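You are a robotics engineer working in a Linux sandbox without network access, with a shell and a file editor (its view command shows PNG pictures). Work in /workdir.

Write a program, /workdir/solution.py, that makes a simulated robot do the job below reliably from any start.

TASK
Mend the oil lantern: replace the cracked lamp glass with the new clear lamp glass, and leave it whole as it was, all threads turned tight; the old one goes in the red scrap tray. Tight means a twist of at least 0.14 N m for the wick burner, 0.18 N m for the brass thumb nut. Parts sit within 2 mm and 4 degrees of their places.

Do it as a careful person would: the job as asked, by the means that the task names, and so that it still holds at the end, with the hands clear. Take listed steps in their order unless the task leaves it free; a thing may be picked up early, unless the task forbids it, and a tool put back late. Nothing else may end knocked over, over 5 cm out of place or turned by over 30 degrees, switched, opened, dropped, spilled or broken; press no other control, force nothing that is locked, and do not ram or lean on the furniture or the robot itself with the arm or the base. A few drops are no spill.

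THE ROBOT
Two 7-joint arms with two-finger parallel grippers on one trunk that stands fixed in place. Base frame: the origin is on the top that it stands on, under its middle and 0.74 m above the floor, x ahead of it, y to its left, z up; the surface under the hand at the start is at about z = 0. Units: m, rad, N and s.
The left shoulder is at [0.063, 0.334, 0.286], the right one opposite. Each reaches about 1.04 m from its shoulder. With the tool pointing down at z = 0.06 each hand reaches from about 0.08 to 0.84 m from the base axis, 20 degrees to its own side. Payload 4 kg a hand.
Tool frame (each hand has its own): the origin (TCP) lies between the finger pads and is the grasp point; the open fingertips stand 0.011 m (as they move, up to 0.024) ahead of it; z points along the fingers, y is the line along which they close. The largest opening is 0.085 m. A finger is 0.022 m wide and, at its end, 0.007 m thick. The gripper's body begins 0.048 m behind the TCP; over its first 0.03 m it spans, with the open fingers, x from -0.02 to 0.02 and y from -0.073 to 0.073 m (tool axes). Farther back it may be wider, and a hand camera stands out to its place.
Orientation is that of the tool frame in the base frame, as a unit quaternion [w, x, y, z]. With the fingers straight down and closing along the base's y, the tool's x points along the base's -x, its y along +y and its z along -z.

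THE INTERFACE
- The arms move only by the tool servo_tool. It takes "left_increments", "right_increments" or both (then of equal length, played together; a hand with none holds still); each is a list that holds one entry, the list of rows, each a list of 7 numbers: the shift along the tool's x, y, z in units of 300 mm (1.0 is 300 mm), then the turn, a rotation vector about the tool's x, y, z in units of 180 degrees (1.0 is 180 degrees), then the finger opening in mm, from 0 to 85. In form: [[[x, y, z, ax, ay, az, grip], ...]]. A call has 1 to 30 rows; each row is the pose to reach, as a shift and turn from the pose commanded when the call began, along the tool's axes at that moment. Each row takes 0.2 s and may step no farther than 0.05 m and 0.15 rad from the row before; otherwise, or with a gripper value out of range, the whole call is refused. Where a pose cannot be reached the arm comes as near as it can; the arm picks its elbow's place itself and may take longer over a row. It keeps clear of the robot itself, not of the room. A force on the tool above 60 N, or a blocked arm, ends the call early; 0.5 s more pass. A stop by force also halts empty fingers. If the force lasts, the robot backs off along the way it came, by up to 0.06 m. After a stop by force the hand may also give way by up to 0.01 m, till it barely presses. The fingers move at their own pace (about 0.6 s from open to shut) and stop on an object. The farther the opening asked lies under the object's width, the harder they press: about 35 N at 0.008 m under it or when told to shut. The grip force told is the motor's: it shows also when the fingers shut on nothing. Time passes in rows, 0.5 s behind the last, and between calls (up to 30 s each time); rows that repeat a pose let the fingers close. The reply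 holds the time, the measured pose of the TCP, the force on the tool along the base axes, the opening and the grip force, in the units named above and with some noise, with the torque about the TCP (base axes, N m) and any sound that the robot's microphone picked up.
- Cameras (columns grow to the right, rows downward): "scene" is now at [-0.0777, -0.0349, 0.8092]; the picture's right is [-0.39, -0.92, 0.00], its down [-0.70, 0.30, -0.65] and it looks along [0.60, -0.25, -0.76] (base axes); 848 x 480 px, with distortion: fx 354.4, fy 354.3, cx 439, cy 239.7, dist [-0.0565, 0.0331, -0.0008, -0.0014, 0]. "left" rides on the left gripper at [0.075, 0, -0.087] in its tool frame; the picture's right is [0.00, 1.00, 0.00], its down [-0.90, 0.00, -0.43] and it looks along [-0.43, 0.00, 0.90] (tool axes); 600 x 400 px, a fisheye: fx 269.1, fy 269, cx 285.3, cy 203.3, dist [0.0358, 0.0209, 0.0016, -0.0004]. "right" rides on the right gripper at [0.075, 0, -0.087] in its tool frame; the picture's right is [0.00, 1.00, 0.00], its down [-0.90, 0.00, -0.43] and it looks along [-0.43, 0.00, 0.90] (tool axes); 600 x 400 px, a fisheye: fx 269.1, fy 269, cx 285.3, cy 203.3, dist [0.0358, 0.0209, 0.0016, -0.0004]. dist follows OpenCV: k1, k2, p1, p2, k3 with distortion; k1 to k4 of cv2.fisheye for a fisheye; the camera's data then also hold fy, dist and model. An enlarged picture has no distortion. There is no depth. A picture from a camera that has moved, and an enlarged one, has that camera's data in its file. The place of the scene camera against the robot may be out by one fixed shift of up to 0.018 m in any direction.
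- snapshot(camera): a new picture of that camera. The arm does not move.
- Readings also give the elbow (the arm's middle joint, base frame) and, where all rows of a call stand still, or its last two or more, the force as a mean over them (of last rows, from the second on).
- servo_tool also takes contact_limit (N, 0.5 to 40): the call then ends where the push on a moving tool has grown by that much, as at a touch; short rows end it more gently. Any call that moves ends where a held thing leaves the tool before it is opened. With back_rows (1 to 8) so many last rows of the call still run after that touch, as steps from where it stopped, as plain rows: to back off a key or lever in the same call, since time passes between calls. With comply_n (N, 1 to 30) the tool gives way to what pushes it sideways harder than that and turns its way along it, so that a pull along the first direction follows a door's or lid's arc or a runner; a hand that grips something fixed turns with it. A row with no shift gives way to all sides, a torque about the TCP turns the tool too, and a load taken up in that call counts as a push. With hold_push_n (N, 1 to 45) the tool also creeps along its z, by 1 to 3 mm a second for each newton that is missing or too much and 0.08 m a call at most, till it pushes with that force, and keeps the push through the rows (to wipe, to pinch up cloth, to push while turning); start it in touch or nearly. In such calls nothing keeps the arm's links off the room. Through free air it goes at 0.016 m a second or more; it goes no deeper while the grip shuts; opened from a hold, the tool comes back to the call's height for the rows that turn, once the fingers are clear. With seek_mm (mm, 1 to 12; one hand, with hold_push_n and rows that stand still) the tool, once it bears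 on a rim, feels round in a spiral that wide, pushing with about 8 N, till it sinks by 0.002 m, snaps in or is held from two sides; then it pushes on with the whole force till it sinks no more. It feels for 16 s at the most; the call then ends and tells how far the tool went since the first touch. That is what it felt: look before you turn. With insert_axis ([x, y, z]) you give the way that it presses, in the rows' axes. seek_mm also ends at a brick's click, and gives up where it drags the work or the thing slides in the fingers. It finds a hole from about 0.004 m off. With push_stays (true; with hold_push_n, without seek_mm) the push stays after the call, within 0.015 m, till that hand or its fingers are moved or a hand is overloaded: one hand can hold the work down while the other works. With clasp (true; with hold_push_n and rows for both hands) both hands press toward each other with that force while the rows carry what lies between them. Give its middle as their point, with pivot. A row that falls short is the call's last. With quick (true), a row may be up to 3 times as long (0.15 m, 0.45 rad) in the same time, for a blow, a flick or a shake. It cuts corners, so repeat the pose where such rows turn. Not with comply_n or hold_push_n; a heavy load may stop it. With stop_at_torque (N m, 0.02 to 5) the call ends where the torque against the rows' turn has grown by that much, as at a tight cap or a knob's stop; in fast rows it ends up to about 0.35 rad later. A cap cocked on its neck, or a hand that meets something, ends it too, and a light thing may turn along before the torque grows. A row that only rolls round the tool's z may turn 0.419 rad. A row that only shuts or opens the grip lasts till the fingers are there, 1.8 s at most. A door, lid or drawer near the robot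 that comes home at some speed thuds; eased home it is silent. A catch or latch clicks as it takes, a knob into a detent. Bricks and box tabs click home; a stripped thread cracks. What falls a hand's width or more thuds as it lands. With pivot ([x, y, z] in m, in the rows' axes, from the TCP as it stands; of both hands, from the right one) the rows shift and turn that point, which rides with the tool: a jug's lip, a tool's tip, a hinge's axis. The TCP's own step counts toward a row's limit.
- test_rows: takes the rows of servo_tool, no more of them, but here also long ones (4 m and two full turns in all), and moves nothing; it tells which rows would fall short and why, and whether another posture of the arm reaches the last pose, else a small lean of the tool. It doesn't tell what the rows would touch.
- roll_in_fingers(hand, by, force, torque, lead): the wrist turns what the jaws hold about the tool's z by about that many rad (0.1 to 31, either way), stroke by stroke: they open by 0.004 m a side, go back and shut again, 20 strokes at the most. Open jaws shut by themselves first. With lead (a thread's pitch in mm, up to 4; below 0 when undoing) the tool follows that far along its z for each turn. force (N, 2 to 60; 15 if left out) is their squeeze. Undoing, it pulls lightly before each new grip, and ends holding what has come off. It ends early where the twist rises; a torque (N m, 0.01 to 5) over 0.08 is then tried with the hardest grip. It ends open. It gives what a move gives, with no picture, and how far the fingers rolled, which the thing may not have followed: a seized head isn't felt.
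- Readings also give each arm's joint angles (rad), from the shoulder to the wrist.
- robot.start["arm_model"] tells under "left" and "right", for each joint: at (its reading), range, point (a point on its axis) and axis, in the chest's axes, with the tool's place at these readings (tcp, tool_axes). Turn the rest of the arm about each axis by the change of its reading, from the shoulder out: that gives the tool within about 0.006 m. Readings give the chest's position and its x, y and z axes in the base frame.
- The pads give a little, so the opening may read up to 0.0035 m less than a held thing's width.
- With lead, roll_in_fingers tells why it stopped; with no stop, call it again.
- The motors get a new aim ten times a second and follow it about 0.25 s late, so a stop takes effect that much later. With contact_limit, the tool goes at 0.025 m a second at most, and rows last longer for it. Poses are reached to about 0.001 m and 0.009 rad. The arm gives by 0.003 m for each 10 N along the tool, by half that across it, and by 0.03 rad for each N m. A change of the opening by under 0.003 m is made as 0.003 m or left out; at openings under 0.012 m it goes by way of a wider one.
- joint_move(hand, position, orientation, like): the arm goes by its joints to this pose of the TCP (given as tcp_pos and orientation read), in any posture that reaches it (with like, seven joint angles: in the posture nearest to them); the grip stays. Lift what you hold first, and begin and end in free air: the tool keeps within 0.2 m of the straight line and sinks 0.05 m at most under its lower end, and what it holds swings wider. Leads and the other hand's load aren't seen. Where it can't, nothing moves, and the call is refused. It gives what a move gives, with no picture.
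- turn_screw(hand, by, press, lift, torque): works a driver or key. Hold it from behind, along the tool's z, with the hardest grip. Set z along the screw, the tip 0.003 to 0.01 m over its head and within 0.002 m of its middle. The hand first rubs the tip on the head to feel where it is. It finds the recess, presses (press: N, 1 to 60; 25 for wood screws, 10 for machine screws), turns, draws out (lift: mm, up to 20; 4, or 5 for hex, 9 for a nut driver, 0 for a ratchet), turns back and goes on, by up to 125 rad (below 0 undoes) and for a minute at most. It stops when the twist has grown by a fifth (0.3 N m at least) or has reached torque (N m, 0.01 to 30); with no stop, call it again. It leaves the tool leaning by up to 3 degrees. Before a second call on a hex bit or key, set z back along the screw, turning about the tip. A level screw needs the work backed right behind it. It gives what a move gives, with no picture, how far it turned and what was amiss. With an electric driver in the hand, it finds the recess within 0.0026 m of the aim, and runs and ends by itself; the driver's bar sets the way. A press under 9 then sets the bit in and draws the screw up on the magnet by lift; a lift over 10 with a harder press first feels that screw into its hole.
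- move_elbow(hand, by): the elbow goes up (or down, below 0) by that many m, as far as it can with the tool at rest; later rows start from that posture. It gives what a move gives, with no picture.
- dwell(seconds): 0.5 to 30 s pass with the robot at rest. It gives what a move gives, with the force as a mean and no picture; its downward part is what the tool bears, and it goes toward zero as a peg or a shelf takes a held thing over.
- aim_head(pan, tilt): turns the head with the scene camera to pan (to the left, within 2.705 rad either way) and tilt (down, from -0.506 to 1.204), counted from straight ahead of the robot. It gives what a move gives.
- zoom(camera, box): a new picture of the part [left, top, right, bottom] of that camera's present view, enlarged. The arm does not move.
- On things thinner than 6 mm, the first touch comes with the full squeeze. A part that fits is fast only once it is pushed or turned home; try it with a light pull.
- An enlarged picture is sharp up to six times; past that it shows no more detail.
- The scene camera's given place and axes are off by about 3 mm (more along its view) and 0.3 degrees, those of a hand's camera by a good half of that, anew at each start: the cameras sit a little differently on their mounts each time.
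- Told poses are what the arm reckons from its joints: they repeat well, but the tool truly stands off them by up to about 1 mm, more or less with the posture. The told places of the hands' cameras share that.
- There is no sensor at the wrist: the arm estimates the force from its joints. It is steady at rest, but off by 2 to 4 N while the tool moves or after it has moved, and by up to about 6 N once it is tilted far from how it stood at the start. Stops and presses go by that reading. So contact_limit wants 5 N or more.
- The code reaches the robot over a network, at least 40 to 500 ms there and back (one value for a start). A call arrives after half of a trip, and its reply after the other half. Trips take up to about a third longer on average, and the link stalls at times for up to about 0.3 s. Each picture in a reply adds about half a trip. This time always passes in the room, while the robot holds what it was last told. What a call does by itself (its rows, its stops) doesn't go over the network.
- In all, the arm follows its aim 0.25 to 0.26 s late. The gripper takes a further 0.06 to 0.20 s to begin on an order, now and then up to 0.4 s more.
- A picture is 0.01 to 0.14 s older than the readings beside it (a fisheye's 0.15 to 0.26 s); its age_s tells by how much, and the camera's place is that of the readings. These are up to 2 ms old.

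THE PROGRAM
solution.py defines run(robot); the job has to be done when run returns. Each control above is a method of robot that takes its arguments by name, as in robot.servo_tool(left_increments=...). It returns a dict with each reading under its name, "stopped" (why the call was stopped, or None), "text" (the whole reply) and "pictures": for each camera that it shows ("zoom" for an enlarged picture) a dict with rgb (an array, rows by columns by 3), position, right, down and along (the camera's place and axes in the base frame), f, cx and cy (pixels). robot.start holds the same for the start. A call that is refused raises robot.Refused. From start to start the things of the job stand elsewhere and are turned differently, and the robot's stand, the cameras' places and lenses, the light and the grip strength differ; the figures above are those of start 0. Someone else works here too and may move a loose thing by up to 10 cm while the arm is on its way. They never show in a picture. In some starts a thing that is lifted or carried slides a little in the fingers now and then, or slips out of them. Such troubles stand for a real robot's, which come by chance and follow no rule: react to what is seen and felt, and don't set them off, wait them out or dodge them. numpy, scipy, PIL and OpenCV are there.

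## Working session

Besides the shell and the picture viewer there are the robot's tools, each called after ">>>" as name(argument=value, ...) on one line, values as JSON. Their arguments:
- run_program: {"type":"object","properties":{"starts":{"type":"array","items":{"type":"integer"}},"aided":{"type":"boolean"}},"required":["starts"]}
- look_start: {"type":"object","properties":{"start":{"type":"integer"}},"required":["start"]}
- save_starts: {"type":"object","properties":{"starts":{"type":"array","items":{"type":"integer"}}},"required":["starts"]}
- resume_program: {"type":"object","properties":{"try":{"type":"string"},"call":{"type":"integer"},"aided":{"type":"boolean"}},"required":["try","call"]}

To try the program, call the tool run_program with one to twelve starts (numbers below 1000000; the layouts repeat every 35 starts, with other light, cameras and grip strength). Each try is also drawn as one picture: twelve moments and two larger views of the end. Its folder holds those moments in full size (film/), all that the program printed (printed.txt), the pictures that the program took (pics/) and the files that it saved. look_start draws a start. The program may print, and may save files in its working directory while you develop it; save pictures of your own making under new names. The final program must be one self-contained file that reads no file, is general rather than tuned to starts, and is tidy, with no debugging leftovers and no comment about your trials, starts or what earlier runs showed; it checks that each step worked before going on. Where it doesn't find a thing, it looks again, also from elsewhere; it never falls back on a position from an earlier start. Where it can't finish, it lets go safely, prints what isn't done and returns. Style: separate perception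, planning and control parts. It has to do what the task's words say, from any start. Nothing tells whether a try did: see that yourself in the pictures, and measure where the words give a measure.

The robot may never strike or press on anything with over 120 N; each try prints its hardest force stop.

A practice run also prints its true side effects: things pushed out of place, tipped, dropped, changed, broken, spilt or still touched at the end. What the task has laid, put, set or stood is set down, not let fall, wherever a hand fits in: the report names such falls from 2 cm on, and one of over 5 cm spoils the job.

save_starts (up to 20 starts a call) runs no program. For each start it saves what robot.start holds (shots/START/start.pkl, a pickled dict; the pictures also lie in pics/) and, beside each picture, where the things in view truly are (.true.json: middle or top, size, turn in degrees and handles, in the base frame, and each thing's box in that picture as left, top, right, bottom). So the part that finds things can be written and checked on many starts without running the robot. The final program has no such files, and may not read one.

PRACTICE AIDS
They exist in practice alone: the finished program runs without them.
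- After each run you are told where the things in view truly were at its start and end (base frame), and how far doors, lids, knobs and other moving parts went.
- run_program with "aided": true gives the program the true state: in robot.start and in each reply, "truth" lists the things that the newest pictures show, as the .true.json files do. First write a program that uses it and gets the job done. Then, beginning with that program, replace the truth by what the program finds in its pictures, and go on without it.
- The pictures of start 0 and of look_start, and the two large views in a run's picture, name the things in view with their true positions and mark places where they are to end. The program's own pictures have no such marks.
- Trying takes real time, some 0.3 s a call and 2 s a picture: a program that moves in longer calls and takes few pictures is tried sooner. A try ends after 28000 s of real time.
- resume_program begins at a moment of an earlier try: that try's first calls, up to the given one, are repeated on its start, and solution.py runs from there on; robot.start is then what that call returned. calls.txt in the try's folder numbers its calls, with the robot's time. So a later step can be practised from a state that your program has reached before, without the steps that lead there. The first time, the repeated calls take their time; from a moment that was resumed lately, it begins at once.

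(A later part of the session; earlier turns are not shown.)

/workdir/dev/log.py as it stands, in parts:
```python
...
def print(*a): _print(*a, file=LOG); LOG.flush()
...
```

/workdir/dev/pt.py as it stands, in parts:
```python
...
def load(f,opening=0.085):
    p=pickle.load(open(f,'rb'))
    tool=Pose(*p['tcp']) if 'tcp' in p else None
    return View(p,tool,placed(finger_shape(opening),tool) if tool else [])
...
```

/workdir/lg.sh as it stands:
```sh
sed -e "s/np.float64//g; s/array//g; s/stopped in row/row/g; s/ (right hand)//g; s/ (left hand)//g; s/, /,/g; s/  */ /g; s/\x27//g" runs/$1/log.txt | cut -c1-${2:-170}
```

```bash
cd /workdir && cat src/b_perception.py
```

```text
# ======================================================================================
# Perception
# ======================================================================================

class View:
    """A picture, its camera, and maps of how much each pixel looks like each material."""

    def __init__(self, picture, tool=None, fingers=()):
        self.picture, self.tool = picture, tool
        self.size = picture["rgb"].shape[1::-1]
        self.focal = np.array([picture["f"], picture.get("fy", picture["f"])])
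        self.centre = np.array([picture["cx"], picture["cy"]])
        self.told = Pose(picture["position"], np.array([picture["right"], picture["down"], picture["along"]]).T)
        self.camera = self.told
        self.fingers = fingers

    def remount(self, error):
        """Correct the camera's place by how it sits on the hand (six numbers, tool axes)."""
        self.camera = self.told.nudged(error, self.tool.R)
        return self

    def project(self, points):
        local = (np.asarray(points) - self.camera.p) @ self.camera.R
        across, depth = local[..., :2], local[..., 2:]
        k = self.picture.get("dist")
        if self.picture.get("model") == "fisheye":
            radius = np.linalg.norm(across, axis=-1, keepdims=True) + 1e-12
            angle = np.arctan2(radius, depth)
            across = across / radius * angle * np.polyval([*k[::-1], 1], angle ** 2)
        else:
            across = across / np.maximum(depth, 1e-3)
            if k is not None:
                across = across * np.polyval([k[4], k[1], k[0], 1], np.sum(across ** 2, axis=-1, keepdims=True))
        return self.centre + self.focal * across

    def shows(self, pixels, border=0):
        return np.all((pixels >= border) & (pixels <= np.array(self.size) - 1 - border), axis=-1)

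    def pixels_per_metre(self, point):
        return self.focal[0] / np.linalg.norm(point - self.camera.p)

    def cover(self, solids, grow=0):
        """Mask of the pixels that the solids cover."""
        mask = np.zeros(self.size[::-1], np.uint8)
        for solid in solids:
            pixels = np.clip(self.project(solid), -2e4, 2e4)
            cv2.fillConvexPoly(mask, cv2.convexHull(np.round(pixels * 8).astype(np.int32)), 1, shift=3)
        return cv2.dilate(mask, disc(grow)) if grow else mask

    @cached_property
    def hidden(self):
        return self.cover(self.fingers, 2)

    @cached_property
    def tones(self):
        """Greenness, yellowness and brightness (logarithms), counted from the grey table's."""
        red, green, blue = np.log(cv2.GaussianBlur(self.picture["rgb"].astype(np.float32), (0, 0), 1.0) + 4).transpose(2, 0, 1)
        tones = np.dstack([green - red, green - blue, green])
        grey = (np.abs(tones[..., 0] + 0.08) < 0.2) & (np.abs(tones[..., 1] - 0.15) < 0.25) & (green > 4.1)
        return tones - np.median(tones[grey] if grey.any() else tones.reshape(-1, 3), axis=0)

    def material(self, name):
        green, yellow, bright = self.tones.transpose(2, 0, 1)
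        if name == "brass":
            return ramp(yellow, 0.10, 0.50) * ramp(green, -0.95, -0.70)
        if name == "red":
            return ramp(-green, 0.25, 0.75) * ramp(-yellow, -0.45, -0.25)
        if name == "clear":
            return ramp(green, 0.0, 0.11) * ramp(bright, -0.9, -0.6)
        return ramp(-bright, 0.25, 0.85) * ramp(green, -0.6, -0.35)


def ramp(values, low, high):
    return np.clip((values - low) / (high - low), 0, 1)


def disc(radius):
    return cv2.getStructuringElement(cv2.MORPH_ELLIPSE, (2 * int(radius) + 1,) * 2)


def sample(image, pixels):
    """Interpolated values at a two-dimensional array of pixels."""
    return cv2.remap(image, pixels.astype(np.float32), None, cv2.INTER_LINEAR, borderMode=cv2.BORDER_REPLICATE)


def outline(view, shape, pose, spacing=0.0015):
    """Points of the shape (own frame) on its visible outline, and the outward normals in the picture."""
    projected = [view.project(solid).astype(np.float32) for solid in placed(shape, pose)]
    corners = [cv2.convexHull(pixels, returnPoints=False)[:, 0] for pixels in projected]
    step = max(1.5, spacing * view.pixels_per_metre(pose.p))
    points, normals = [], []
    for index, (solid, pixels, ring) in enumerate(zip(shape, projected, corners)):
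        ring = np.r_[ring, ring[0]]
        sides = np.diff(pixels[ring], axis=0)
        lengths = np.linalg.norm(sides, axis=1) + 1e-9
        run = np.r_[0, np.cumsum(lengths)]
        at = np.arange(step / 2, min(run[-1], 400 * step), step)
        side = np.searchsorted(run, at) - 1
        share = ((at - run[side]) / lengths[side])[:, None]
        point = solid[ring[side]] * (1 - share) + solid[ring[side + 1]] * share
        normal = sides[side][:, ::-1] * [1, -1] / lengths[side, None]
        beyond = view.project(pose.place(point)) + normal * step / 2
        keep = view.shows(beyond, 3)
        column, row = np.round(beyond[keep]).astype(int).T
        others = view.cover(placed(shape[:index] + shape[index + 1:], pose))
        keep[keep] = (others[row, column] == 0) & (view.hidden[row, column] == 0)
        points.append(point[keep])
        normals.append(normal[keep])
    return np.concatenate(points), np.concatenate(normals)


def find_edges(likeness, pixels, normals, reach):
    """Where, along each normal, the material ends: the offset, and how clear that edge is."""
    width = 4
    offsets = np.arange(-int(reach) - width - 1, int(reach) + width + 2)
    profiles = sample(likeness, pixels[:, None] + offsets[None, :, None] * normals[:, None])
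    taps = np.arange(-width, width + 1)
    kernel = -taps * np.exp(-0.5 * (taps / 2.0) ** 2)
    fall = cv2.filter2D(profiles, -1, kernel[None] / kernel[:width].sum())[:, width:-width]
    offsets = offsets[width:-width]
    best = 1 + np.argmax((fall * (1 - 0.5 * (offsets / offsets[-1]) ** 2))[:, 1:-1], axis=1)
    before, peak, after = (fall[np.arange(len(best)), best + k] for k in (-1, 0, 1))
    fine = np.clip(0.5 * (before - after) / np.minimum(before - 2 * peak + after, -1e-6), -1, 1)
    return offsets[best] + fine, peak


class Fit:
    """A fitted pose, the share of its outline that was seen there, and the camera's mounting error."""

    def __init__(self, pose, match=0.0, mount=None):
        self.pose, self.match, self.mount = pose, match, mount


def fit_outline(views, shape, material, guess, freedom, reach=0.008, axes=np.eye(3), calibrate=False):
    """Move a shape from the guess until its outline lies on the material's edges in all views.

    Freedom tells how far the guess may be off along and about the axes; zero holds it fixed.
    With calibrate, the place of the camera on the hand is fitted along with the pose.
    """
    doubt = np.r_[freedom, MOUNT_DOUBT * calibrate, EDGE_DOUBT]
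    free = np.flatnonzero(doubt)
    likeness = [view.material(material) for view in views]

    def unpack(values):
        full = np.zeros(13)
        full[free] = values * doubt[free]
        if calibrate:
            for view in views:
                view.remount(full[6:12])
        return guess.nudged(full[:6], axes), full[6:12], full[12]

    def misses(values, edges):
        pose, _, swell = unpack(values)
        return np.concatenate([np.sum((view.project(pose.place(points)) - seen) * normals, axis=1) / zoom + swell
                               for view, points, normals, seen, zoom in edges])

    values = np.zeros(len(free))
    for span in np.r_[np.geomspace(reach, 0.0015, 5), 0.0015]:
        pose = unpack(values)[0]
        edges, expected = [], 0
        for view, image in zip(views, likeness):
            points, normals = outline(view, shape, pose)
            if len(points):
                pixels = view.project(pose.place(points))
                zoom = view.focal[0] / np.linalg.norm(pose.place(points) - view.camera.p, axis=1)
                offset, strength = find_edges(image, pixels, normals, max(3, span * zoom.mean()))
                keep = strength > 0.15
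                edges.append((view, points[keep], normals[keep], (pixels + offset[:, None] * normals)[keep], zoom[keep]))
                expected += len(points)
        if sum(len(edge[1]) for edge in edges) < 15:
            return Fit(guess)
        for _ in range(3):
            miss = misses(values, edges)
            slopes = np.array([misses(values + 0.01 * step, edges) - miss for step in np.eye(len(free))]) / 0.01
            weights = 1 / (1 + (miss / (span / 4)) ** 2) / (3 * EDGE_DOUBT) ** 2
            values -= np.linalg.solve(slopes * weights @ slopes.T + np.eye(len(free)), slopes * weights @ miss + values)
    slack = max(0.0008, 1.2 / np.concatenate([edge[4] for edge in edges]).mean())
    pose, mount, _ = unpack(values)
    return Fit(pose, np.sum(np.abs(misses(values, edges)) < slack) / expected, mount)


EDGE_DOUBT = 0.0002
MOUNT_DOUBT = np.array([0.002, 0.002, 0.002, 0.003, 0.003, 0.003])
ON_TABLE = np.array([0.02, 0.02, 0, 0, 0, 0])
ON_TABLE_TURNED = np.array([0.02, 0.02, 0, 0, 0, 0.3])
GRID_STEP = 0.005
GRID = np.stack(np.meshgrid(np.arange(0.0, 1.0, GRID_STEP), np.arange(-0.8, 0.5, GRID_STEP), [0.0], indexing="ij"), -1)[:, :, 0]


def likely_places(views, shape, material, count, places=GRID.reshape(-1, 3)):
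    """The places where the shape would best explain a lone patch of the material in the views."""
    corners = np.concatenate(shape)
    corners = corners[np.unique(np.argmax(corners @ PROBES.T, axis=0))]
    middle = corners.mean(axis=0)
    total, seen, struck = np.zeros(len(places)), np.zeros(len(places)), np.zeros(len(places), bool)
    looks = []
    for view in views:
        pixels = view.project(places + middle)
        likeness = view.material(material) * (1 - view.hidden)
        shown = view.shows(pixels) & (sample(view.hidden, pixels.reshape(-1, 2, 2)).ravel() == 0)
        struck |= shown & (sample(cv2.blur(likeness, (7, 7)), pixels.reshape(-1, 2, 2)).ravel() > 0.25)
        looks.append((view, cv2.integral(likeness), shown))
    for view, sums, shown in looks:
        chosen = np.flatnonzero(shown & struck)
        pixels = view.project(places[chosen, None] + corners)
        low, high = pixels.min(axis=1), pixels.max(axis=1)
        inner, inner_area = box_sums(sums, low, high)
        outer, outer_area = box_sums(sums, low - 0.2 * (high - low), high + 0.2 * (high - low))
        total[chosen] += inner / (inner_area + 1) - 1.5 * (outer - inner) / (outer_area - inner_area + 1)
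        seen[chosen] += 1
    score = total / (seen + 0.5)
    found = []
    while len(found) < count and score.max() > 0.05:
        found.append(places[np.argmax(score)])
        score[np.linalg.norm(places - found[-1], axis=1) < 0.5 * np.ptp(corners[:, :2], axis=0).max()] = 0
    return found


PROBES = np.array([turn("z", around) @ turn("y", up)[:, 0] for around in range(0, 360, 30) for up in (-60, -10, 10, 60)])


def box_sums(sums, low, high):
    limit = np.array(sums.shape[::-1]) - 1
    (left, top), (right, bottom) = (np.clip(np.round(corner), 0, limit).astype(int).T for corner in (low, high))
    return sums[bottom, right] - sums[top, right] - sums[bottom, left] + sums[top, left], (right - left) * (bottom - top)


def search(view, shape, material, turns=(0,)):
    """The best fit of an upright shape anywhere on the table, tried at the given turns."""
    freedom = ON_TABLE_TURNED if len(turns) > 1 else ON_TABLE
    fits = [fit_outline([view], shape, material, upright(place, yaw), freedom, 0.02)
            for place in likely_places([view], shape, material, 4) for yaw in turns]
    return max(fits, key=lambda fit: fit.match, default=Fit(None))


def map_table(view, known):
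    """Two masks over GRID: table that is bare or bears a known solid, and unknown things that may be tall."""
    things = view.cover(known, 7)
    beside = (view.cover(known, 22) > things) & (view.hidden == 0)
    tones = cv2.GaussianBlur(view.tones, (0, 0), 1.0)
    green, yellow, bright = (tones - np.median(tones[beside], axis=0)).transpose(2, 0, 1)
    shade = bright + 1.5 * yellow
    slope = np.hypot(cv2.Sobel(shade, -1, 1, 0), cv2.Sobel(shade, -1, 0, 1)) / 8
    plain = (np.abs(green) < 0.09) & (np.abs(yellow) < 0.08) & (shade > -0.8) & (shade < 0.4) & (slope < 0.03)
    plain = cv2.morphologyEx((plain & (view.hidden == 0)).astype(np.uint8), cv2.MORPH_OPEN, disc(3))
    labels = cv2.connectedComponents(plain, connectivity=4)[1]
    around = np.bincount(labels[beside], minlength=labels.max() + 1)
    around[0] = 0
    table = np.isin(labels, np.flatnonzero(around > 0.15 * around.sum())) | (things > 0)
    table = cv2.dilate(cv2.morphologyEx(table.astype(np.uint8), cv2.MORPH_CLOSE, disc(6)), disc(2))
    # Past the table's edge lies the plain floor; what stands on the table has colour or dark marks.
    marked = ((np.abs(green) > 0.15) | (np.abs(yellow) > 0.25) | (bright < -0.7)) & (table == 0) & (view.hidden == 0)
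    marked = cv2.morphologyEx(marked.astype(np.uint8), cv2.MORPH_OPEN, disc(2))
    pixels = view.project(GRID)
    shown = view.shows(pixels)
    table, marked, hidden = ((sample(mask, pixels) > 0) & shown for mask in (table, marked, view.hidden))
    return table, ~table & ((distance_to(marked) < 0.09) | hidden)


def distance_to(cells):
    """For each cell of GRID, how far it is to the nearest of the given cells."""
    return cv2.distanceTransform((~cells).astype(np.uint8), cv2.DIST_L2, 5) * GRID_STEP
```

```bash
cd /workdir && cat src/c_planning.py dev/log.py dev/x1.py dev/pt.py; ls runs runs/014_start6 | head -60
```

```text
# ======================================================================================
# Planning
# ======================================================================================

WRIST_LOW, WRIST_HIGH = 70.0, 310.0  # the yaws between which the right hand turns at ease
WRIST_MIDDLE = (WRIST_LOW + WRIST_HIGH) / 2
YAWS = np.arange(90.0, 291.0, 22.5)
STEADY_PITCH = 55.0
FINGERTIP_EDGE = np.array([0.011, 0.0, 0.024])


def hand_balls(opening):
    """Balls (x, y, z, radius) in the tool frame that together enclose a hand and its wrist."""
    half = opening / 2000
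    balls = [(0, 0, -0.075, 0.028), (0, 0, -0.125, 0.046), (0, 0, -0.18, 0.05), (0, 0, -0.24, 0.055),
             (0.078, 0, -0.100, 0.028), (0.045, 0, -0.115, 0.028)]
    for side in (-1, 1):
        balls += [(0, side * (half + 0.003), 0.011, 0.012), (0, side * (half + 0.006), -0.010, 0.013),
                  (0, side * (half + 0.014), -0.034, 0.017), (0, side * (0.036 + 0.4 * half), -0.068, 0.022)]
    return np.array(balls)


class Room:
    """How much room there is among the things on the table."""

    def __init__(self, scene, but=None, steadying=None):
        self.heights = np.where(scene.tall, 0.28, -1.0).astype(np.float32)
        solids = scene.solids(but)
        if steadying:
            solids += [lathe((ball[3] + 0.015, 0.28)) + steadying.place(ball[:3]) * FLAT for ball in hand_balls(0)]
        for solid in sorted(solids, key=lambda solid: solid[:, 2].max()):
            cells = np.round((solid[:, :2] - GRID[0, 0, :2]) / GRID_STEP)[:, ::-1].astype(np.int32)
            layer = cv2.fillConvexPoly(np.full_like(self.heights, -1), cv2.convexHull(cells), float(solid[:, 2].max()))
            self.heights = np.maximum(self.heights, layer)
        self.distances = {}

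    def beside(self, points, height):
        """Distance from the points to the nearest thing that reaches above the height."""
        level = int(np.floor(height / 0.005))
        if level not in self.distances:
            self.distances[level] = distance_to(self.heights > level * 0.005)
        cells = (points[..., 1::-1] - GRID[0, 0, 1::-1]) / GRID_STEP
        return sample(self.distances[level], cells if cells.ndim == 3 else cells.reshape(1, 1, 2)).squeeze()

    def for_hand(self, points, height, axes, opening):
        """The least gap around a hand that comes down from above with its TCP at that height over the points."""
        return np.min([self.beside(points + axes @ ball[:3], height + axes[2] @ ball[:3] - ball[3]) - ball[3]
                       for ball in hand_balls(opening)], axis=0)


def yaw_near(yaw, period, wish=WRIST_MIDDLE):
    """Of the yaws that are as good as the given one, that nearest to the wish."""
    return wish + wrapped(yaw - wish, period)


def across_rods(pose):
    """The yaw at which the fingers close along the line of the rods, or of the hood's eyes."""
    return yaw_near(pose.yaw + 90, 180)


def choose_grip_yaw(scene, part, point, steadying):
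    """The yaw that leaves most room for gripping the part at the point, and that room."""
    room = Room(scene, part, steadying)
    yaws = YAWS
    if part is scene.hood:
        yaws = [yaw for yaw in (part.pose.yaw + np.array([90, 270])) % 360 if 35 < yaw < 335]
    gaps = [room.for_hand(point, point[2], tool_axes(yaw), part.gape) for yaw in yaws]
    return max(zip(yaws, gaps), key=lambda choice: min(choice[1], 0.03) - 2e-5 * abs(choice[0] - WRIST_MIDDLE))


def choose_spots(scene, part, steadying):
    """Places and yaws for setting the part down on the table, the best first."""
    room = Room(scene, part, steadying)
    off_edge = distance_to(~scene.table & ~scene.tall)
    off_lantern = np.linalg.norm(GRID - scene.lantern.p, axis=-1)
    around_part = room.beside(GRID, 0.0) - part.radius
    liking = np.minimum(off_edge, 0.13) + np.minimum(around_part, 0.04) - 0.3 * np.abs(off_lantern - 0.16)
    allowed = scene.table & (off_edge > part.radius + 0.025) & (around_part > 0.008) & (off_lantern < 0.35)
    choices = []
    for yaw in YAWS:
        gap = room.for_hand(GRID, part.grip_height, tool_axes(yaw), part.gape)
        score = np.where(allowed & (gap > 0.004), liking + 5 * np.minimum(gap, 0.022), -np.inf)
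        cell = np.unravel_index(np.argmax(score), score.shape)
        if np.isfinite(score[cell]):
            choices.append((score[cell] - 1e-4 * abs(yaw - WRIST_MIDDLE), GRID[cell], yaw))
    return [choice[1:] for choice in sorted(choices, key=lambda choice: -choice[0])]


def steadying_poses(scene):
    """Poses in which the left hand's shut fingertips rest on the tank between the rods, the best first."""
    side = yaw_near(scene.lantern.yaw + 90, 180, 60)
    touch = scene.lantern.p + 0.049 * heading(side) + TANK_TOP * UP
    return [Pose(touch - axes @ FINGERTIP_EDGE, axes)
            for axes in (tool_axes(yaw, STEADY_PITCH) for yaw in (275, 265, 255, 285, 295))]


def parts_in_way(scene, pose):
    """The loose parts that the left hand would come too near on its way to that pose."""
    balls = hand_balls(0)
    centres = np.concatenate([pose.shifted(-back * pose.R[:, 2] * FLAT).place(balls[:, :3]) for back in (0, 0.02, 0.04)])
    radii = np.tile(balls[:, 3], 3)
    blocking = []
    for part in scene.parts:
        if part.state == "loose" and part.pose:
            corners = np.concatenate(placed(part.shape, part.pose))
            offsets = centres[:, None] - corners
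            offsets[..., 2] = np.maximum(offsets[..., 2], 0)
            if np.min(np.linalg.norm(offsets, axis=-1) - radii[:, None]) < 0.014:
                blocking.append(part)
    return blocking


def next_step(scene):
    """What is to be done next and to which part, or None once the lantern is mended."""
    if scene.old_glass.state != "scrapped":
        if scene.old_glass.on_lantern:
            for nut in scene.nuts:
                if nut.on_lantern:
                    return "unscrew", nut
            if scene.hood.on_lantern:
                return "take off", scene.hood
        return "scrap", scene.old_glass
    if not scene.burner_tight:
        return "check burner", None
    for part in (scene.new_glass, scene.hood):
        if not part.on_lantern:
            return "put on", part
    for nut in scene.nuts:
        if nut.state != "fitted":
            return ("tighten" if nut.on_lantern else "put on"), nut
    return None


# ---------------- DEV ONLY ----------------
import pickle, time, traceback, os
np.set_printoptions(precision=1, suppress=True, linewidth=220)
LOG = open('log.txt', 'a')
_print = print
def print(*a): _print(*a, file=LOG); LOG.flush()
M = None
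def T(): return M.right.readings['time_s']
def things():
    t = M.right.readings.get('truth', [])
    return t.get('things', t) if isinstance(t, dict) else t
def truth_of(name, near):
    c = [t for t in things() if name in t['name'] and 'centre' in t]
    return min(c, key=lambda t: np.linalg.norm(np.array(t['centre']) - near)) if c else None
NAMES = {'thumb nut': 'nut', 'hood': 'hood', 'cracked glass': 'cracked', 'clear glass': 'clear lamp'}
_call = Hand.call
NCALL = [0]
def call(self, tool, **kw):
    r = _call(self, tool, **kw); NCALL[0] += 1
    std = ('time_s', 'left_', 'right_', 'chest', 'head pan', 'left joints allow', 'right joints allow')
    ex = [l for l in r['text'].split('\n') if l and not l.startswith(std)]
    if tool not in ('zoom', 'snapshot', 'test_rows') and (r['stopped'] or ex):
        print(f'    #{NCALL[0]} t{T()} {self.side} z{self.pose.p[2]*1000:.1f}', (r['stopped'] or '')[:110].replace('the force on the tool changed by as much as', 'contact'), '|', str(ex)[:200] if not r['stopped'] or len(ex) > 1 else '')
    return r
Hand.call = call
_view = Eye.view
def view(self, picture):
    v = _view(self, picture)
    if self.hand.side == 'right':
        pickle.dump(dict(picture, rgb=cv2.imencode('.png', picture['rgb'])[1], tcp=(v.tool.p, v.tool.R), fingers=v.fingers, mount=self.mount, truth=things()), open(f'v{NCALL[0]:03d}.pkl', 'wb'))
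    return v
Eye.view = view
_fit = fit_outline
def wrap(name, after):
    f = getattr(Mender, name)
    def g(self, *a, **k):
        r = f(self, *a, **k); after(self, *a); return r
    setattr(Mender, name, g)
def lantern_note(self, *a):
    t = truth_of('tank', self.scene.lantern.p)
    print(f'  #{NCALL[0]} t{T()} lantern', self.scene.lantern.p[:2] * 1000, round(self.scene.lantern.yaw, 1), 'true', t and (t['centre'][:2], t['yaw'], t['tilt']), 'el', self.right.read('elbow')[2])
wrap('measure_lantern', lantern_note); wrap('calibrate', lantern_note)
def survey_note(self):
    out = []
    for p in self.scene.parts:
        if p.state == 'loose' and p.pose:
            c = p.pose.place(p.height / 2 * UP); t = truth_of(NAMES[p.name], c)
            out.append(f"{p.name} {c * 1000} err {t and round(float(np.linalg.norm(np.array(t['centre']) - c)) * 1000, 1)}")
    print(f'  #{NCALL[0]} t{T()} survey', '; '.join(out))
wrap('survey', survey_note)
def inspect_note(self, part):
    tool = self.right.pose; f = self.last_fit; mid = part.height / 2 * UP
    L = lambda p: tool.inverse().place(p) * 1000
    t = truth_of(NAMES[part.name], tool.p)
    print(f'  #{NCALL[0]} t{T()} inhand {part.name} prior', part.pose.place(mid) * 1000, 'fit', L(f.pose.place(mid)), f'tilt {f.pose.tilt:.1f} dyaw {wrapped(f.pose.yaw - (tool @ part.pose).yaw):.1f} m {f.match:.2f}', 'true', t and (L(np.array(t['centre'])), t['tilt']))
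wrap('inspect', inspect_note)
def run(robot):
    global M
    t0 = time.time()
    try:
        M = Mender(robot); M.mend()
    except Exception as e:
        print(traceback.format_exc()[-700:]); _print('FAILED', NCALL[0], repr(e)[:200])
        M.eye.wide()
    _print('wall', round(time.time() - t0))
def mz(h): return h.read('moment')[2]
def tighten(self, nut):
    right = self.right
    right.play(right.roll(WRIST_LOW - right.yaw, nut.squeeze, -0.0004))
    self.measure_lantern if False else None
    axis = (self.scene.lantern @ nut.seat).p
    right.fingers(36); right.move(axis * FLAT + 0.1685 * UP, within=0.0008)
    for k in range(11):
        z = right.aim.p[2]
        if z < 0.163: right.move(axis * FLAT + 0.163 * UP, gape=36)
        self.stroke(nut, -240); a = mz(right); s = 'crack' in right.readings['text']
        if k >= 6:
            right.fingers(36); b = mz(right); self.eye.close(right.aim.p, 0.04); t = truth_of('nut', right.aim.p)
            print(f'  #{NCALL[0]} stroke {k} Mz {a} open {b} d {a-b:.2f}', t and (t['centre'], t['yaw'], t['tilt']), 'el', right.read('elbow')[2])
    right.fingers(36); right.play(right.roll(190 - right.yaw, 36)); right.fingers(15); out = [mz(right)]
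    print('  grip', right.read('grip_force'))
    for k in range(6): right.play(right.roll(-3, 15)); out.append(mz(right))
    right.fingers(36); print('  fine', out, 'open', mz(right))
    self.release(nut, 'fitted', None)
Mender.tighten = tighten
def check_burner(self, _):
    scene, right = self.scene, self.right
    self.steady(); self.measure_lantern(); c = scene.lantern.p; yaw = yaw_near(scene.lantern.yaw - 45, 180, 90) + 6
    def tr(): self.eye.close(c + 0.05 * UP, 0.05); t = truth_of('burner', c); return t and (t['centre'], t['yaw'])
    self.travel(c + 0.17 * UP, yaw, 42); right.move(c + 0.17 * UP, within=0.0008); print('  burner', tr())
    hit = right.feel(c + 0.068 * UP); print('  down', hit, right.pose.p * 1000)
    if not hit and right.pose.p[2] < 0.07:
        right.fingers(18); out = [mz(right)]; print('  grip', right.read('opening'), right.read('grip_force'))
        for k in range(6): right.play(right.roll(-2, 18)); out.append(mz(right))
        right.fingers(42); print('  twist', out, 'open', mz(right), tr())
    right.aim = right.pose; right.move(right.aim.p * FLAT + 0.17 * UP, step=0.02)
    scene.burner_tight = True
Mender.check_burner = check_burner
import pickle,time,sys,glob,json
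exec(open('/workdir/src/a_head.py').read()+open('/workdir/src/b_perception.py').read()+open('/workdir/src/c_planning.py').read())
sys.path.insert(0,'/workdir')
from mont import mont
np.set_printoptions(precision=2,suppress=True,linewidth=200)
def load(f,opening=0.085):
    p=pickle.load(open(f,'rb'))
    tool=Pose(*p['tcp']) if 'tcp' in p else None
    return View(p,tool,placed(finger_shape(opening),tool) if tool else [])
def draw(v,shape,pose,im=None,col=(0,255,0)):
    im=v.picture['rgb'][:,:,::-1].copy() if im is None else im
    pts,n=outline(v,shape,pose); px=v.project(pose.place(pts))
    for p,q in zip(px,n): cv2.line(im,tuple(np.round(p).astype(int)),tuple(np.round(p+2*q).astype(int)),col,1)
    return im
def lantern(hood=True,nuts=(-1,1)):
    s=list(TANK)
    if hood: s+=placed(HOOD,upright(HOOD_SEAT*UP))
    for k in nuts: s+=placed(NUT,upright([k*ROD_OFFSET,0,NUT_SEAT]))
    return s
def quat(q): return Rotation.from_quat([*q[1:],q[0]]).as_matrix()
def start_views(s):
    st=pickle.load(open(f'/workdir/shots/{s}/start.pkl','rb'))
    vs=[View(st['pictures']['scene'])]+[View(st['pictures'][h],t,placed(finger_shape(0.085),t)) for h in('left','right') for t in [Pose(st[h+'_tcp_pos'],quat(st[h+'_orientation']))]]
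    T={}
    for c in ('scene','left','right'):
        for t in json.load(open(f'/workdir/shots/{s}/pics/000_{c}.true.json'))['things']:
            if 'centre' in t: T[t['name']]=t
    return vs,T
runs:
002_start1
004_start0
005_start0
006_start0
007_start1
008_start1
009_start1
010_start1
011_start1
012_start1
013_start2
013_start3
013_start4
013_start5
014_start11
014_start17
014_start6
014_start7

runs/014_start6:
calls.txt
film
film.png
log.txt
pics
printed.txt
solution.py
v000.pkl
v005.pkl
v007.pkl
v009.pkl
v011.pkl
v013.pkl
v022.pkl
v044.pkl
v051.pkl
v072.pkl
v079.pkl
v093.pkl
v100.pkl
v102.pkl
v112.pkl
v119.pkl
v124.pkl
v134.pkl
v142.pkl
v144.pkl
v147.pkl
v151.pkl
v153.pkl
v159.pkl
v165.pkl
v167.pkl
v170.pkl
v175.pkl
v177.pkl
v185.pkl
v191.pkl
v201.pkl
```

```bash
cd /workdir && sh lg.sh 014_start6 220 | grep -v TEST | tail -32; echo ======; sh lg.sh 014_start7 220 | grep -v TEST | tail -42; grep -il crack runs/014_*/calls.txt; tail -5 runs/014_start6/calls.txt | cut -c1-250
```

```text
 #144 t366.3 lantern [ 558.6 -262.2] 134.5 true ([0.558,-0.263],135.0,0) el 0.6639
 #151 t375.9 inhand clear glass prior [ 0.1 -0.3 36.9] fit [ 0.3 -0.1 37.2] tilt 0.7 dyaw 0.0 m 0.98 true (([-1.1,-0.6,36.9]),0)
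 #153 t377.9 inhand clear glass prior [ 0.1 -0.3 36.9] fit [ 0.1 -0.2 37.5] tilt 0.8 dyaw 0.0 m 0.96 true (([-1.3,-0.9,37.2]),0)
 #159 t389.3 inhand clear glass prior [ 0.1 -0.3 36.9] fit [-6.6 -0.8 39.2] tilt 2.6 dyaw 0.0 m 0.36 true (([-0.9, 0.3,37.1]),1)
 #160 t392.6 right z118.2 row 10: contact was asked; the commanded pose now | 
put on hood
 #165 t400.0 survey thumb nut [ 400.3 -139.7 18. ] err 1.3; thumb nut [425.6 -73.7 18. ] err 1.5; hood [ 289.3 -145.1 29. ] err 0.3
 #167 t401.9 lantern [ 558.5 -262.1] 134.5 true ([0.558,-0.263],135.0,0) el 0.666
 #175 t412.9 inhand hood prior [ 0. -0. 13.6] fit [-0.1 -0.3 13.6] tilt 1.0 dyaw -0.0 m 0.94 true (([-1.1, 0.7,13.6]),0)
 #177 t414.9 inhand hood prior [ 0. -0. 13.6] fit [-0.1 -0.7 13.7] tilt 0.7 dyaw -0.0 m 0.96 true (([-1.3, 0.5,14.4]),0)
 #185 t425.4 inhand hood prior [ 0. -0. 13.6] fit [ 0.3 -0.5 13.8] tilt 0.6 dyaw -0.3 m 0.70 true (([-0.4,-0.7,13.9]),0)
 #186 t428.2 right z163.1 row 7: contact was asked; the commanded pose now l | 
put on thumb nut
 #191 t434.1 survey thumb nut [ 400. -139.9 18. ] err 1.1; thumb nut [425.5 -73.9 18. ] err 1.2
 #198 t445.1 left z57.9 row 5: contact was asked; the commanded pose now li | 
 #201 t448.4 lantern [ 558.5 -262. ] 134.2 true ([0.558,-0.263],135.0,0) el 0.666
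 #208 t457.5 inhand thumb nut prior [-0.4 0. 15.7] fit [ 0. -0.3 16.2] tilt 0.2 dyaw 0.0 m 1.00 true (([-1.7, 0.3,15.7]),0)
 #210 t459.6 inhand thumb nut prior [-0.4 0. 15.7] fit [ 1.9 -0.5 17.8] tilt 1.3 dyaw 0.0 m 1.00 true (([-2. ,-0.9,20.5]),1)
 #216 t468.8 inhand thumb nut prior [-0.4 0. 15.7] fit [ 1.9 -0.4 16.5] tilt 0.4 dyaw 0.0 m 0.40 true (([-1.5,-0.8,20.3]),1)
 #217 t470.8 right z173.4 row 4: contact was asked; the commanded pose now l | 
 #218 t485.2 right z174.1 | [the right tool went since the first touch: [0.0104,-0.004,0.0006]]
Traceback (most recent call last):
 File "solution.py",line 1098,in run
 M = Mender(robot); M.mend()
 ~~~~~~^^
 File "solution.py",line 1029,in mend
 getattr(self,name.replace(" ","_"))(part)
 ~~~~~~~~~~~~~~~~~~~~~~~~~~~~~~~~~~~~~^^^^^^
 File "solution.py",line 1014,in put_on
 raise Mishap(f"the {part.name} did not go on")
<run_path>.Mishap: the thumb nut did not go on

======
 #181 t389.3 inhand hood prior [-0.1 0. 13.9] fit [ 0.2 -0.1 14.2] tilt 0.6 dyaw 0.0 m 0.69 true (([-0.2,-0.5,14. ]),0)
 #182 t391.8 right z163.0 row 7: contact was asked; the commanded pose now l | 
put on thumb nut
 #187 t396.9 survey thumb nut [ 585.2 -422.2 18. ] err 1.4; thumb nut [ 403.8 -220.6 18. ] err 1.3
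 #192 t404.4 left z58.3 row 5: contact was asked; the commanded pose now li | 
 #195 t407.4 lantern [ 558.9 -263.1] 134.5 true ([0.558,-0.263],135.0,0) el 0.6679
 #202 t414.9 inhand thumb nut prior [-0.3 -0.1 15.4] fit [-0.1 0.1 15.6] tilt 0.2 dyaw 0.0 m 1.00 true (([-1.3,-0.3,15.4]),0)
 #204 t416.5 inhand thumb nut prior [-0.3 -0.1 15.4] fit [-0.2 0.1 15.7] tilt 0.5 dyaw 0.0 m 1.00 true (([-0.9,-0.2,15.8]),0)
 #209 t422.6 inhand thumb nut prior [-0.3 -0.1 15.4] fit [ 0.2 0. 15.7] tilt 0.3 dyaw 0.0 m 0.84 true (([-0.7,-0. ,15.8]),0)
 #210 t424.4 right z168.3 row 4: contact was asked; the commanded pose now l | 
 #222 stroke 6 Mz -0.05 open 0.03 d -0.08 ([0.593,-0.298,0.148],-127.0,0) el 0.5361
 #225 stroke 7 Mz 0.19 open 0.14 d 0.05 ([0.593,-0.298,0.147],-8.0,0) el 0.5461
 #228 stroke 8 Mz 0.04 open 0.01 d 0.03 ([0.593,-0.298,0.147],111.0,0) el 0.543
 #232 stroke 9 Mz 0.1 open 0.04 d 0.06 ([0.593,-0.298,0.146],-128.0,0) el 0.5472
 #236 stroke 10 Mz 0.15 open 0.09 d 0.06 ([0.593,-0.299,0.145],-8.0,0) el 0.542
 grip 36.3
 fine [0.09,0.18,0.12,0.07,0.07,0.06,0.05] open 0.1
put on thumb nut
 #251 t546.2 lantern [ 558.8 -264.4] 135.6 true ([0.559,-0.264],135.0,0) el 0.66
 #258 t553.6 inhand thumb nut prior [ 0.1 0. 16.1] fit [ 0.1 0.2 16.5] tilt 0.2 dyaw -0.0 m 1.00 true (([-1.2,-0.1,16.1]),0)
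 #260 t555.1 inhand thumb nut prior [ 0.1 0. 16.1] fit [ 0.2 -0.3 16.4] tilt 0.5 dyaw -0.0 m 1.00 true (([-0.5,-0.3,15.9]),0)
 #265 t560.7 inhand thumb nut prior [ 0.1 0. 16.1] fit [ 0.1 0.2 16.4] tilt 0.2 dyaw -0.0 m 0.82 true (([-0.8,-0.3,15.9]),0)
 #266 t562.2 right z176.4 row 4: contact was asked; the commanded pose now l | 
 #267 t564.9 right z171.3 row 3: it sank and bears again,or is held from two sides; the commanded pose is now t | [the right tool went since the first touch: [0.0011,0.0012,-0.0048],row 3: it sank and bears again,or is h
 #270 t569.5 right z168.8 | [heard: thud]
Traceback (most recent call last):
 File "solution.py",line 1098,in run
 M = Mender(robot); M.mend()
 ~~~~~~^^
 File "solution.py",line 1029,in mend
 getattr(self,name.replace(" ","_"))(part)
 ~~~~~~~~~~~~~~~~~~~~~~~~~~~~~~~~~~~~~^^^^^^
 File "solution.py",line 1017,in put_on
 self.tighten(part)
 ~~~~~~~~~~~~^^^^^^
 File "solution.py",line 1113,in tighten
 self.stroke(nut,-240); a = mz(right); s = crack in right.readings[text]
 ~~~~~~~~~~~^^^^^^^^^^^
 File "solution.py",line 933,in stroke
 raise Mishap("the thumb nut is not in the fingers")
<run_path>.Mishap: the thumb nut is not in the fingers

215 468.8 s servo_tool
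216 469.0 s zoom
217 470.8 s servo_tool
218 485.2 s servo_tool
219 485.5 s snapshot
```

```bash
cd /workdir && cat runs/014_start11/printed.txt | cut -c1-300 | head -40; sh lg.sh 014_start11 200 | grep -v TEST | tail -36; python3 - <<'E'
import pickle,glob
for r in ('014_start11','014_start7'):
    fs=sorted(glob.glob(f'runs/{r}/v*.pkl'))
    for f in [fs[1],fs[2]]+fs[-16:]:
        t=pickle.load(open(f,'rb'))['truth']
        print(f[-8:],[(x['name'][:9],x['centre'][2],x.get('tilt'),x.get('yaw')) for x in t if 'centre' in x and any(k in x['name'] for k in('nut','hood','clear','burner'))])
print(t)
E
```

```text
wall 2311
put on hood
 #167 t395.9 survey thumb nut [ 426.8 -146.9 18. ] err 1.2; thumb nut [434.3 -78.7 18. ] err 0.8; hood [ 334.2 -144.3 29. ] err 0.9
 #169 t397.7 lantern [ 594.1 -298.9] 135.1 true ([0.594,-0.299],135.0,0) el 0.6389
 #178 t409.3 inhand hood prior [ 0.3 -0. 13.3] fit [ 0.7 -0.1 13.3] tilt 0.9 dyaw -0.1 m 0.93 true (([ 0.3,-0.1,13.3]),0)
 #180 t411.1 inhand hood prior [ 0.3 -0. 13.3] fit [-0. -0.1 13.4] tilt 0.7 dyaw -0.1 m 0.96 true (([-0. ,-0.4,13.9]),0)
 #187 t420.3 inhand hood prior [ 0.3 -0. 13.3] fit [ 0.8 -0.3 13.3] tilt 1.1 dyaw -0.1 m 0.68 true (([ 1.2,-0.3,13.5]),0)
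 #188 t422.9 right z162.2 row 7: contact was asked; the commanded pose now l | 
put on thumb nut
 #193 t428.6 survey thumb nut [ 426.8 -147.2 18. ] err 1.2; thumb nut [434.4 -79.2 18. ] err 0.6
 #199 t438.1 left z58.9 row 5: contact was asked; the commanded pose now li | 
 #202 t441.3 lantern [ 594.2 -298.5] 134.8 true ([0.594,-0.299],135.0,0) el 0.6379
 #209 t449.9 inhand thumb nut prior [-1. 0. 16.8] fit [-0.4 -0.2 17.2] tilt 0.1 dyaw -0.0 m 1.00 true (([-0.7,-0.6,16.8]),0)
 #211 t451.7 inhand thumb nut prior [-1. 0. 16.8] fit [-0.8 0.1 17.1] tilt 0.4 dyaw -0.0 m 1.00 true (([-0.9, 0.3,16.9]),0)
 #217 t459.6 inhand thumb nut prior [-1. 0. 16.8] fit [-0.5 -0.4 16.9] tilt 0.1 dyaw -0.0 m 0.82 true (([-0.1,-0.2,16.5]),0)
 #218 t461.7 right z169.8 row 4: contact was asked; the commanded pose now l | 
 #232 stroke 6 Mz -0.02 open -0.11 d 0.09 ([0.627,-0.339,0.148],-139.0,0) el 0.524
 #235 stroke 7 Mz -0.03 open -0.06 d 0.03 ([0.627,-0.34,0.147],2.0,0) el 0.5331
 #238 stroke 8 Mz -0.04 open -0.07 d 0.03 ([0.628,-0.34,0.147],167.0,0) el 0.5249
 #241 stroke 9 Mz -0.06 open 0.07 d -0.13 ([0.627,-0.34,0.146],-39.0,0) el 0.5301
 #244 stroke 10 Mz 0.09 open 0.01 d 0.08 ([0.628,-0.341,0.146],127.0,0) el 0.525
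 grip 31.0
 fine [0.03,0.18,0.14,0.02,0.01,0.05,0.03] open -0.02
put on thumb nut
 #260 t600.5 lantern [ 592.6 -306.6] 136.1 true ([0.594,-0.306],135.0,0) el 0.6432
 #269 t612.6 inhand thumb nut prior [-0.2 0.1 15.5] fit [ 0.2 0. 15.8] tilt 0.4 dyaw -0.0 m 1.00 true (([-0.7, 0.1,15.5]),0)
 #271 t614.4 inhand thumb nut prior [-0.2 0.1 15.5] fit [ 0.2 0.3 15.8] tilt 0.5 dyaw -0.0 m 1.00 true (([-0.7,-0.1,15.6]),0)
 #276 t622.5 inhand thumb nut prior [-0.2 0.1 15.5] fit [ 0.6 -0.2 15.9] tilt 0.6 dyaw 0.0 m 0.77 true (([ 0.2,-0.9,15.2]),0)
 #277 t624.5 right z168.5 row 4: contact was asked; the commanded pose now l | 
 #291 stroke 6 Mz 0.1 open 0.07 d 0.03 ([0.559,-0.271,0.152],-146.0,0) el 0.547
 #294 stroke 7 Mz 0.11 open 0.05 d 0.06 ([0.559,-0.271,0.152],-154.0,0) el 0.548
 #297 stroke 8 Mz 0.22 open -0.05 d 0.27 ([0.559,-0.271,0.152],-160.0,0) el 0.548
 #301 stroke 9 Mz 0.06 open 0.03 d 0.03 ([0.559,-0.271,0.152],-168.0,0) el 0.547
 #305 stroke 10 Mz 0.13 open -0.04 d 0.17 ([0.559,-0.271,0.151],172.0,0) el 0.5483
 grip 29.4
 fine [-0.05,0.24,0.15,0.37,0.42,0.32,0.3] open -0.01
 #324 t757.1 lantern [ 592.8 -306.3] 135.4 true ([0.593,-0.306],135.0,0) el 0.6471
v005.pkl [('clear lam', 0.045, 0, -26.0), ('lantern h', 0.149, 0, 135.0), ('brass thu', 0.147, 0, 135.0), ('brass thu', 0.147, 0, 135.0)]
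v007.pkl [('clear lam', 0.045, 0, -26.0), ('lantern h', 0.149, 0, 135.0), ('brass thu', 0.147, 0, 135.0), ('brass thu', 0.147, 0, 135.0)]
v232.pkl [('clear lam', 0.081, 0, -72.0), ('lantern h', 0.149, 0, 134.0), ('wick burn', 0.052, 0, 134.0), ('brass thu', 0.148, 0, -139.0), ('brass thu', 0.018, 0, -68.0)]
v235.pkl [('clear lam', 0.081, 0, -72.0), ('lantern h', 0.149, 0, 134.0), ('wick burn', 0.052, 0, 134.0), ('brass thu', 0.147, 0, 2.0), ('brass thu', 0.018, 0, -68.0)]
v238.pkl [('clear lam', 0.081, 0, -71.0), ('lantern h', 0.149, 0, 134.0), ('wick burn', 0.052, 0, 134.0), ('brass thu', 0.147, 0, 167.0), ('brass thu', 0.018, 0, -68.0)]
v241.pkl [('clear lam', 0.081, 0, -69.0), ('lantern h', 0.15, 3, 134.0), ('wick burn', 0.052, 0, 134.0), ('brass thu', 0.146, 0, -39.0), ('brass thu', 0.018, 0, -68.0)]
v244.pkl [('clear lam', 0.081, 0, -68.0), ('lantern h', 0.151, 5, 135.0), ('wick burn', 0.052, 0, 135.0), ('brass thu', 0.146, 0, 127.0), ('brass thu', 0.018, 0, -68.0)]
v260.pkl [('clear lam', 0.081, 0, -68.0), ('lantern h', 0.15, 4, 135.0), ('brass thu', 0.146, 0, 159.0), ('brass thu', 0.018, 0, -68.0)]
v263.pkl [('clear lam', 0.081, 0, -68.0), ('lantern h', 0.15, 4, 135.0), ('brass thu', 0.146, 0, 159.0), ('brass thu', 0.018, 0, -68.0), ('clear wid', 0.092, 0, 135.0), ('clear wid', 0.092, 0, 135.0)]
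v269.pkl [('clear lam', 0.081, 0, -68.0), ('lantern h', 0.15, 4, 135.0), ('brass thu', 0.146, 0, 159.0), ('brass thu', 0.018, 0, -68.0), ('clear wid', 0.092, 0, 135.0), ('clear wid', 0.092, 0, 135.0)]
v271.pkl [('clear lam', 0.081, 0, -68.0), ('lantern h', 0.15, 4, 135.0), ('brass thu', 0.146, 0, 159.0), ('brass thu', 0.048, 0, -68.0), ('clear wid', 0.092, 0, 135.0), ('clear wid', 0.092, 0, 135.0)]
v276.pkl [('clear lam', 0.081, 0, -68.0), ('lantern h', 0.15, 4, 135.0), ('wick burn', 0.052, 0, 135.0), ('brass thu', 0.146, 0, 159.0), ('brass thu', 0.166, 0, 23.0), ('clear wid', 0.092, 0, 135.0), ('clear wid', 0.092, 0, 135.0)]
v291.pkl [('clear lam', 0.081, 0, -68.0), ('lantern h', 0.15, 3, 134.0), ('brass thu', 0.146, 0, 161.0), ('brass thu', 0.152, 0, -146.0), ('clear wid', 0.092, 0, 135.0), ('clear wid', 0.092, 0, 135.0)]
v294.pkl [('clear lam', 0.081, 0, -68.0), ('lantern h', 0.15, 3, 134.0), ('brass thu', 0.146, 0, 162.0), ('brass thu', 0.152, 0, -154.0), ('clear wid', 0.092, 0, 135.0), ('clear wid', 0.092, 0, 135.0)]
v297.pkl [('clear lam', 0.081, 0, -68.0), ('lantern h', 0.15, 3, 134.0), ('brass thu', 0.146, 0, 162.0), ('brass thu', 0.152, 0, -160.0), ('clear wid', 0.092, 0, 135.0), ('clear wid', 0.092, 0, 135.0)]
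v301.pkl [('clear lam', 0.081, 0, -68.0), ('lantern h', 0.15, 3, 134.0), ('brass thu', 0.146, 0, 162.0), ('brass thu', 0.152, 0, -168.0), ('clear wid', 0.092, 0, 135.0), ('clear wid', 0.092, 0, 135.0)]
v305.pkl [('clear lam', 0.081, 0, -68.0), ('lantern h', 0.15, 3, 134.0), ('brass thu', 0.146, 0, 162.0), ('brass thu', 0.151, 0, 172.0), ('clear wid', 0.092, 0, 135.0), ('clear wid', 0.092, 0, 135.0)]
v324.pkl [('clear lam', 0.081, 0, -68.0), ('lantern h', 0.15, 3, 134.0), ('brass thu', 0.146, 0, 163.0), ('brass thu', 0.152, 0, 171.0)]
v005.pkl [('clear lam', 0.045, 0, 121.0), ('lantern h', 0.149, 0, 135.0), ('brass thu', 0.147, 0, 135.0), ('brass thu', 0.147, 0, 135.0)]
v007.pkl [('clear lam', 0.045, 0, 121.0), ('lantern h', 0.149, 0, 135.0), ('brass thu', 0.147, 0, 135.0), ('brass thu', 0.147, 0, 135.0)]
v195.pkl [('clear lam', 0.081, 0, 76.0), ('lantern h', 0.149, 0, 134.0), ('brass thu', 0.018, 0, -114.0), ('brass thu', 0.018, 0, -65.0)]
v198.pkl [('clear lam', 0.081, 0, 76.0), ('lantern h', 0.149, 0, 134.0), ('brass thu', 0.018, 0, -114.0), ('brass thu', 0.018, 0, -65.0)]
v202.pkl [('clear lam', 0.081, 0, 76.0), ('lantern h', 0.149, 0, 134.0), ('brass thu', 0.018, 0, -114.0), ('brass thu', 0.018, 0, -65.0)]
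v204.pkl [('clear lam', 0.081, 0, 76.0), ('lantern h', 0.149, 0, 134.0), ('brass thu', 0.048, 0, -114.0), ('brass thu', 0.018, 0, -65.0)]
v209.pkl [('clear lam', 0.081, 0, 76.0), ('lantern h', 0.149, 0, 134.0), ('wick burn', 0.052, 0, 135.0), ('brass thu', 0.166, 0, -93.0), ('brass thu', 0.018, 0, -65.0)]
v222.pkl [('clear lam', 0.081, 0, 76.0), ('lantern h', 0.149, 0, 134.0), ('wick burn', 0.052, 0, 135.0), ('brass thu', 0.148, 0, -127.0), ('brass thu', 0.018, 0, -65.0)]
v225.pkl [('clear lam', 0.081, 0, 76.0), ('lantern h', 0.149, 0, 134.0), ('wick burn', 0.052, 0, 135.0), ('brass thu', 0.147, 0, -8.0), ('brass thu', 0.018, 0, -65.0)]
v228.pkl [('clear lam', 0.081, 0, 76.0), ('lantern h', 0.149, 1, 134.0), ('wick burn', 0.052, 0, 135.0), ('brass thu', 0.147, 0, 111.0), ('brass thu', 0.018, 0, -65.0)]
v232.pkl [('clear lam', 0.081, 0, 76.0), ('lantern h', 0.15, 4, 135.0), ('wick burn', 0.052, 0, 135.0), ('brass thu', 0.146, 0, -128.0), ('brass thu', 0.018, 0, -65.0)]
v236.pkl [('clear lam', 0.081, 0, 76.0), ('lantern h', 0.151, 6, 135.0), ('wick burn', 0.052, 0, 135.0), ('brass thu', 0.145, 0, -8.0), ('brass thu', 0.018, 0, -65.0)]
v251.pkl [('clear lam', 0.081, 0, 76.0), ('lantern h', 0.151, 6, 135.0), ('brass thu', 0.145, 0, -26.0), ('brass thu', 0.018, 0, -65.0)]
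v254.pkl [('clear lam', 0.081, 0, 76.0), ('lantern h', 0.151, 6, 135.0), ('brass thu', 0.145, 0, -26.0), ('brass thu', 0.018, 0, -65.0), ('clear wid', 0.092, 0, 135.0), ('clear wid', 0.092, 0, 135.0)]
v258.pkl [('clear lam', 0.081, 0, 76.0), ('lantern h', 0.151, 6, 135.0), ('brass thu', 0.145, 0, -26.0), ('brass thu', 0.018, 0, -65.0), ('clear wid', 0.092, 0, 135.0), ('clear wid', 0.092, 0, 135.0)]
v260.pkl [('clear lam', 0.081, 0, 76.0), ('lantern h', 0.151, 6, 135.0), ('brass thu', 0.145, 0, -26.0), ('brass thu', 0.048, 0, -65.0), ('clear wid', 0.092, 0, 135.0), ('clear wid', 0.092, 0, 135.0)]
v265.pkl [('clear lam', 0.081, 0, 76.0), ('lantern h', 0.151, 6, 135.0), ('wick burn', 0.052, 0, 135.0), ('brass thu', 0.145, 0, -26.0), ('brass thu', 0.166, 0, -86.0), ('clear wid', 0.092, 0, 135.0), ('clear wid', 0.092, 0, 135.0)]
v272.pkl [('clear lam', 0.081, 0, 76.0), ('lantern h', 0.151, 6, 134.0), ('wick burn', 0.052, 0, 134.0), ('brass thu', 0.145, 0, -26.0), ('brass thu', 0.011, 77, 60.0), ('clear wid', 0.092, 0, 135.0), ('clear wid', 0.092, 0, 135.0)]
[{'name': 'clear lamp glass', 'centre': [0.558, -0.264, 0.081], 'size': [0.052, 0.051, 0.09], 'yaw': 76.0, 'tilt': 0, 'foot_top_z': [0.036, 0.126]}, {'name': 'lantern hood', 'centre': [0.561, -0.265, 0.151], 'size': [0.116, 0.068, 0.058], 'yaw': 134.0, 'tilt': 6, 'foot_top_z': [0.116, 0.186]}, {'name': 'wick burner', 'centre': [0.559, -0.264, 0.052], 'size': [0.028, 0.028, 0.031], 'yaw': 134.0, 'tilt': 0, 'foot_top_z': [0.036, 0.067]}, {'name': 'brass thumb nut', 'centre': [0.593, -0.299, 0.145], 'size': [0.026, 0.026, 0.036], 'yaw': -26.0, 'tilt': 0, 'foot_top_z': [0.127, 0.163]}, {'name': 'brass thumb nut', 'centre': [0.414, -0.345, 0.011], 'size': [0.026, 0.026, 0.036], 'yaw': 60.0, 'tilt': 77, 'foot_top_z': [-0.007, 0.03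]}, {'name': 'cracked lamp glass', 'centre': [0.706, -0.381, 0.049], 'size': [0.052, 0.051, 0.09], 'yaw': 180.0, 'tilt': 0, 'foot_top_z': [0.004, 0.094]}, {'name': 'red scrap tray', 'top': [0.707, -0.382, 0.004], 'size': [0.14, 0.11], 'yaw': 135.0}, {'name': 'lantern tank', 'centre': [0.559, -0.264, 0.071], 'size': [0.122, 0.122, 0.142], 'yaw': 134.0, 'tilt': 0, 'foot_top_z': [0.0, 0.142]}, {'name': 'red scrap tray', 'centre': [0.707, -0.382, 0.015], 'size': [0.15, 0.12, 0.03], 'yaw': 135.0, 'tilt': 0, 'foot_top_z': [0.0, 0.03]}, {'name': 'lantern leaflet', 'centre': [0.394, -0.516, 0.133], 'size': [0.42, 0.193, 0.265], 'yaw': 126.0, 'tilt': 0, 'foot_top_z': [0.0, 0.265]}, {'name': 'notched end panel', 'centre': [0.258, 0.039, 0.092], 'size': [0.11, 0.004, 0.168], 'yaw': 135.0, 'tilt': 0, 'foot_top_z': [0.008, 0.176]}, {'name': 'notched end panel', 'centre': [0.216, -0.004, 0.092], 'size': [0.11, 0.004, 0.168], 'yaw': 135.0, 'tilt': 0, 'foot_top_z': [0.008, 0.176]}, {'name': 'clear wide panel', 'centre': [0.173, -0.046, 0.092], 'size': [0.16, 0.004, 0.168], 'yaw': 135.0, 'tilt': 0, 'foot_top_z': [0.008, 0.176]}, {'name': 'clear wide panel', 'centre': [0.131, -0.088, 0.092], 'size': [0.16, 0.004, 0.168], 'yaw': 135.0, 'tilt': 0, 'foot_top_z': [0.008, 0.176]}]
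```

View /workdir/runs/014_start11/film.png

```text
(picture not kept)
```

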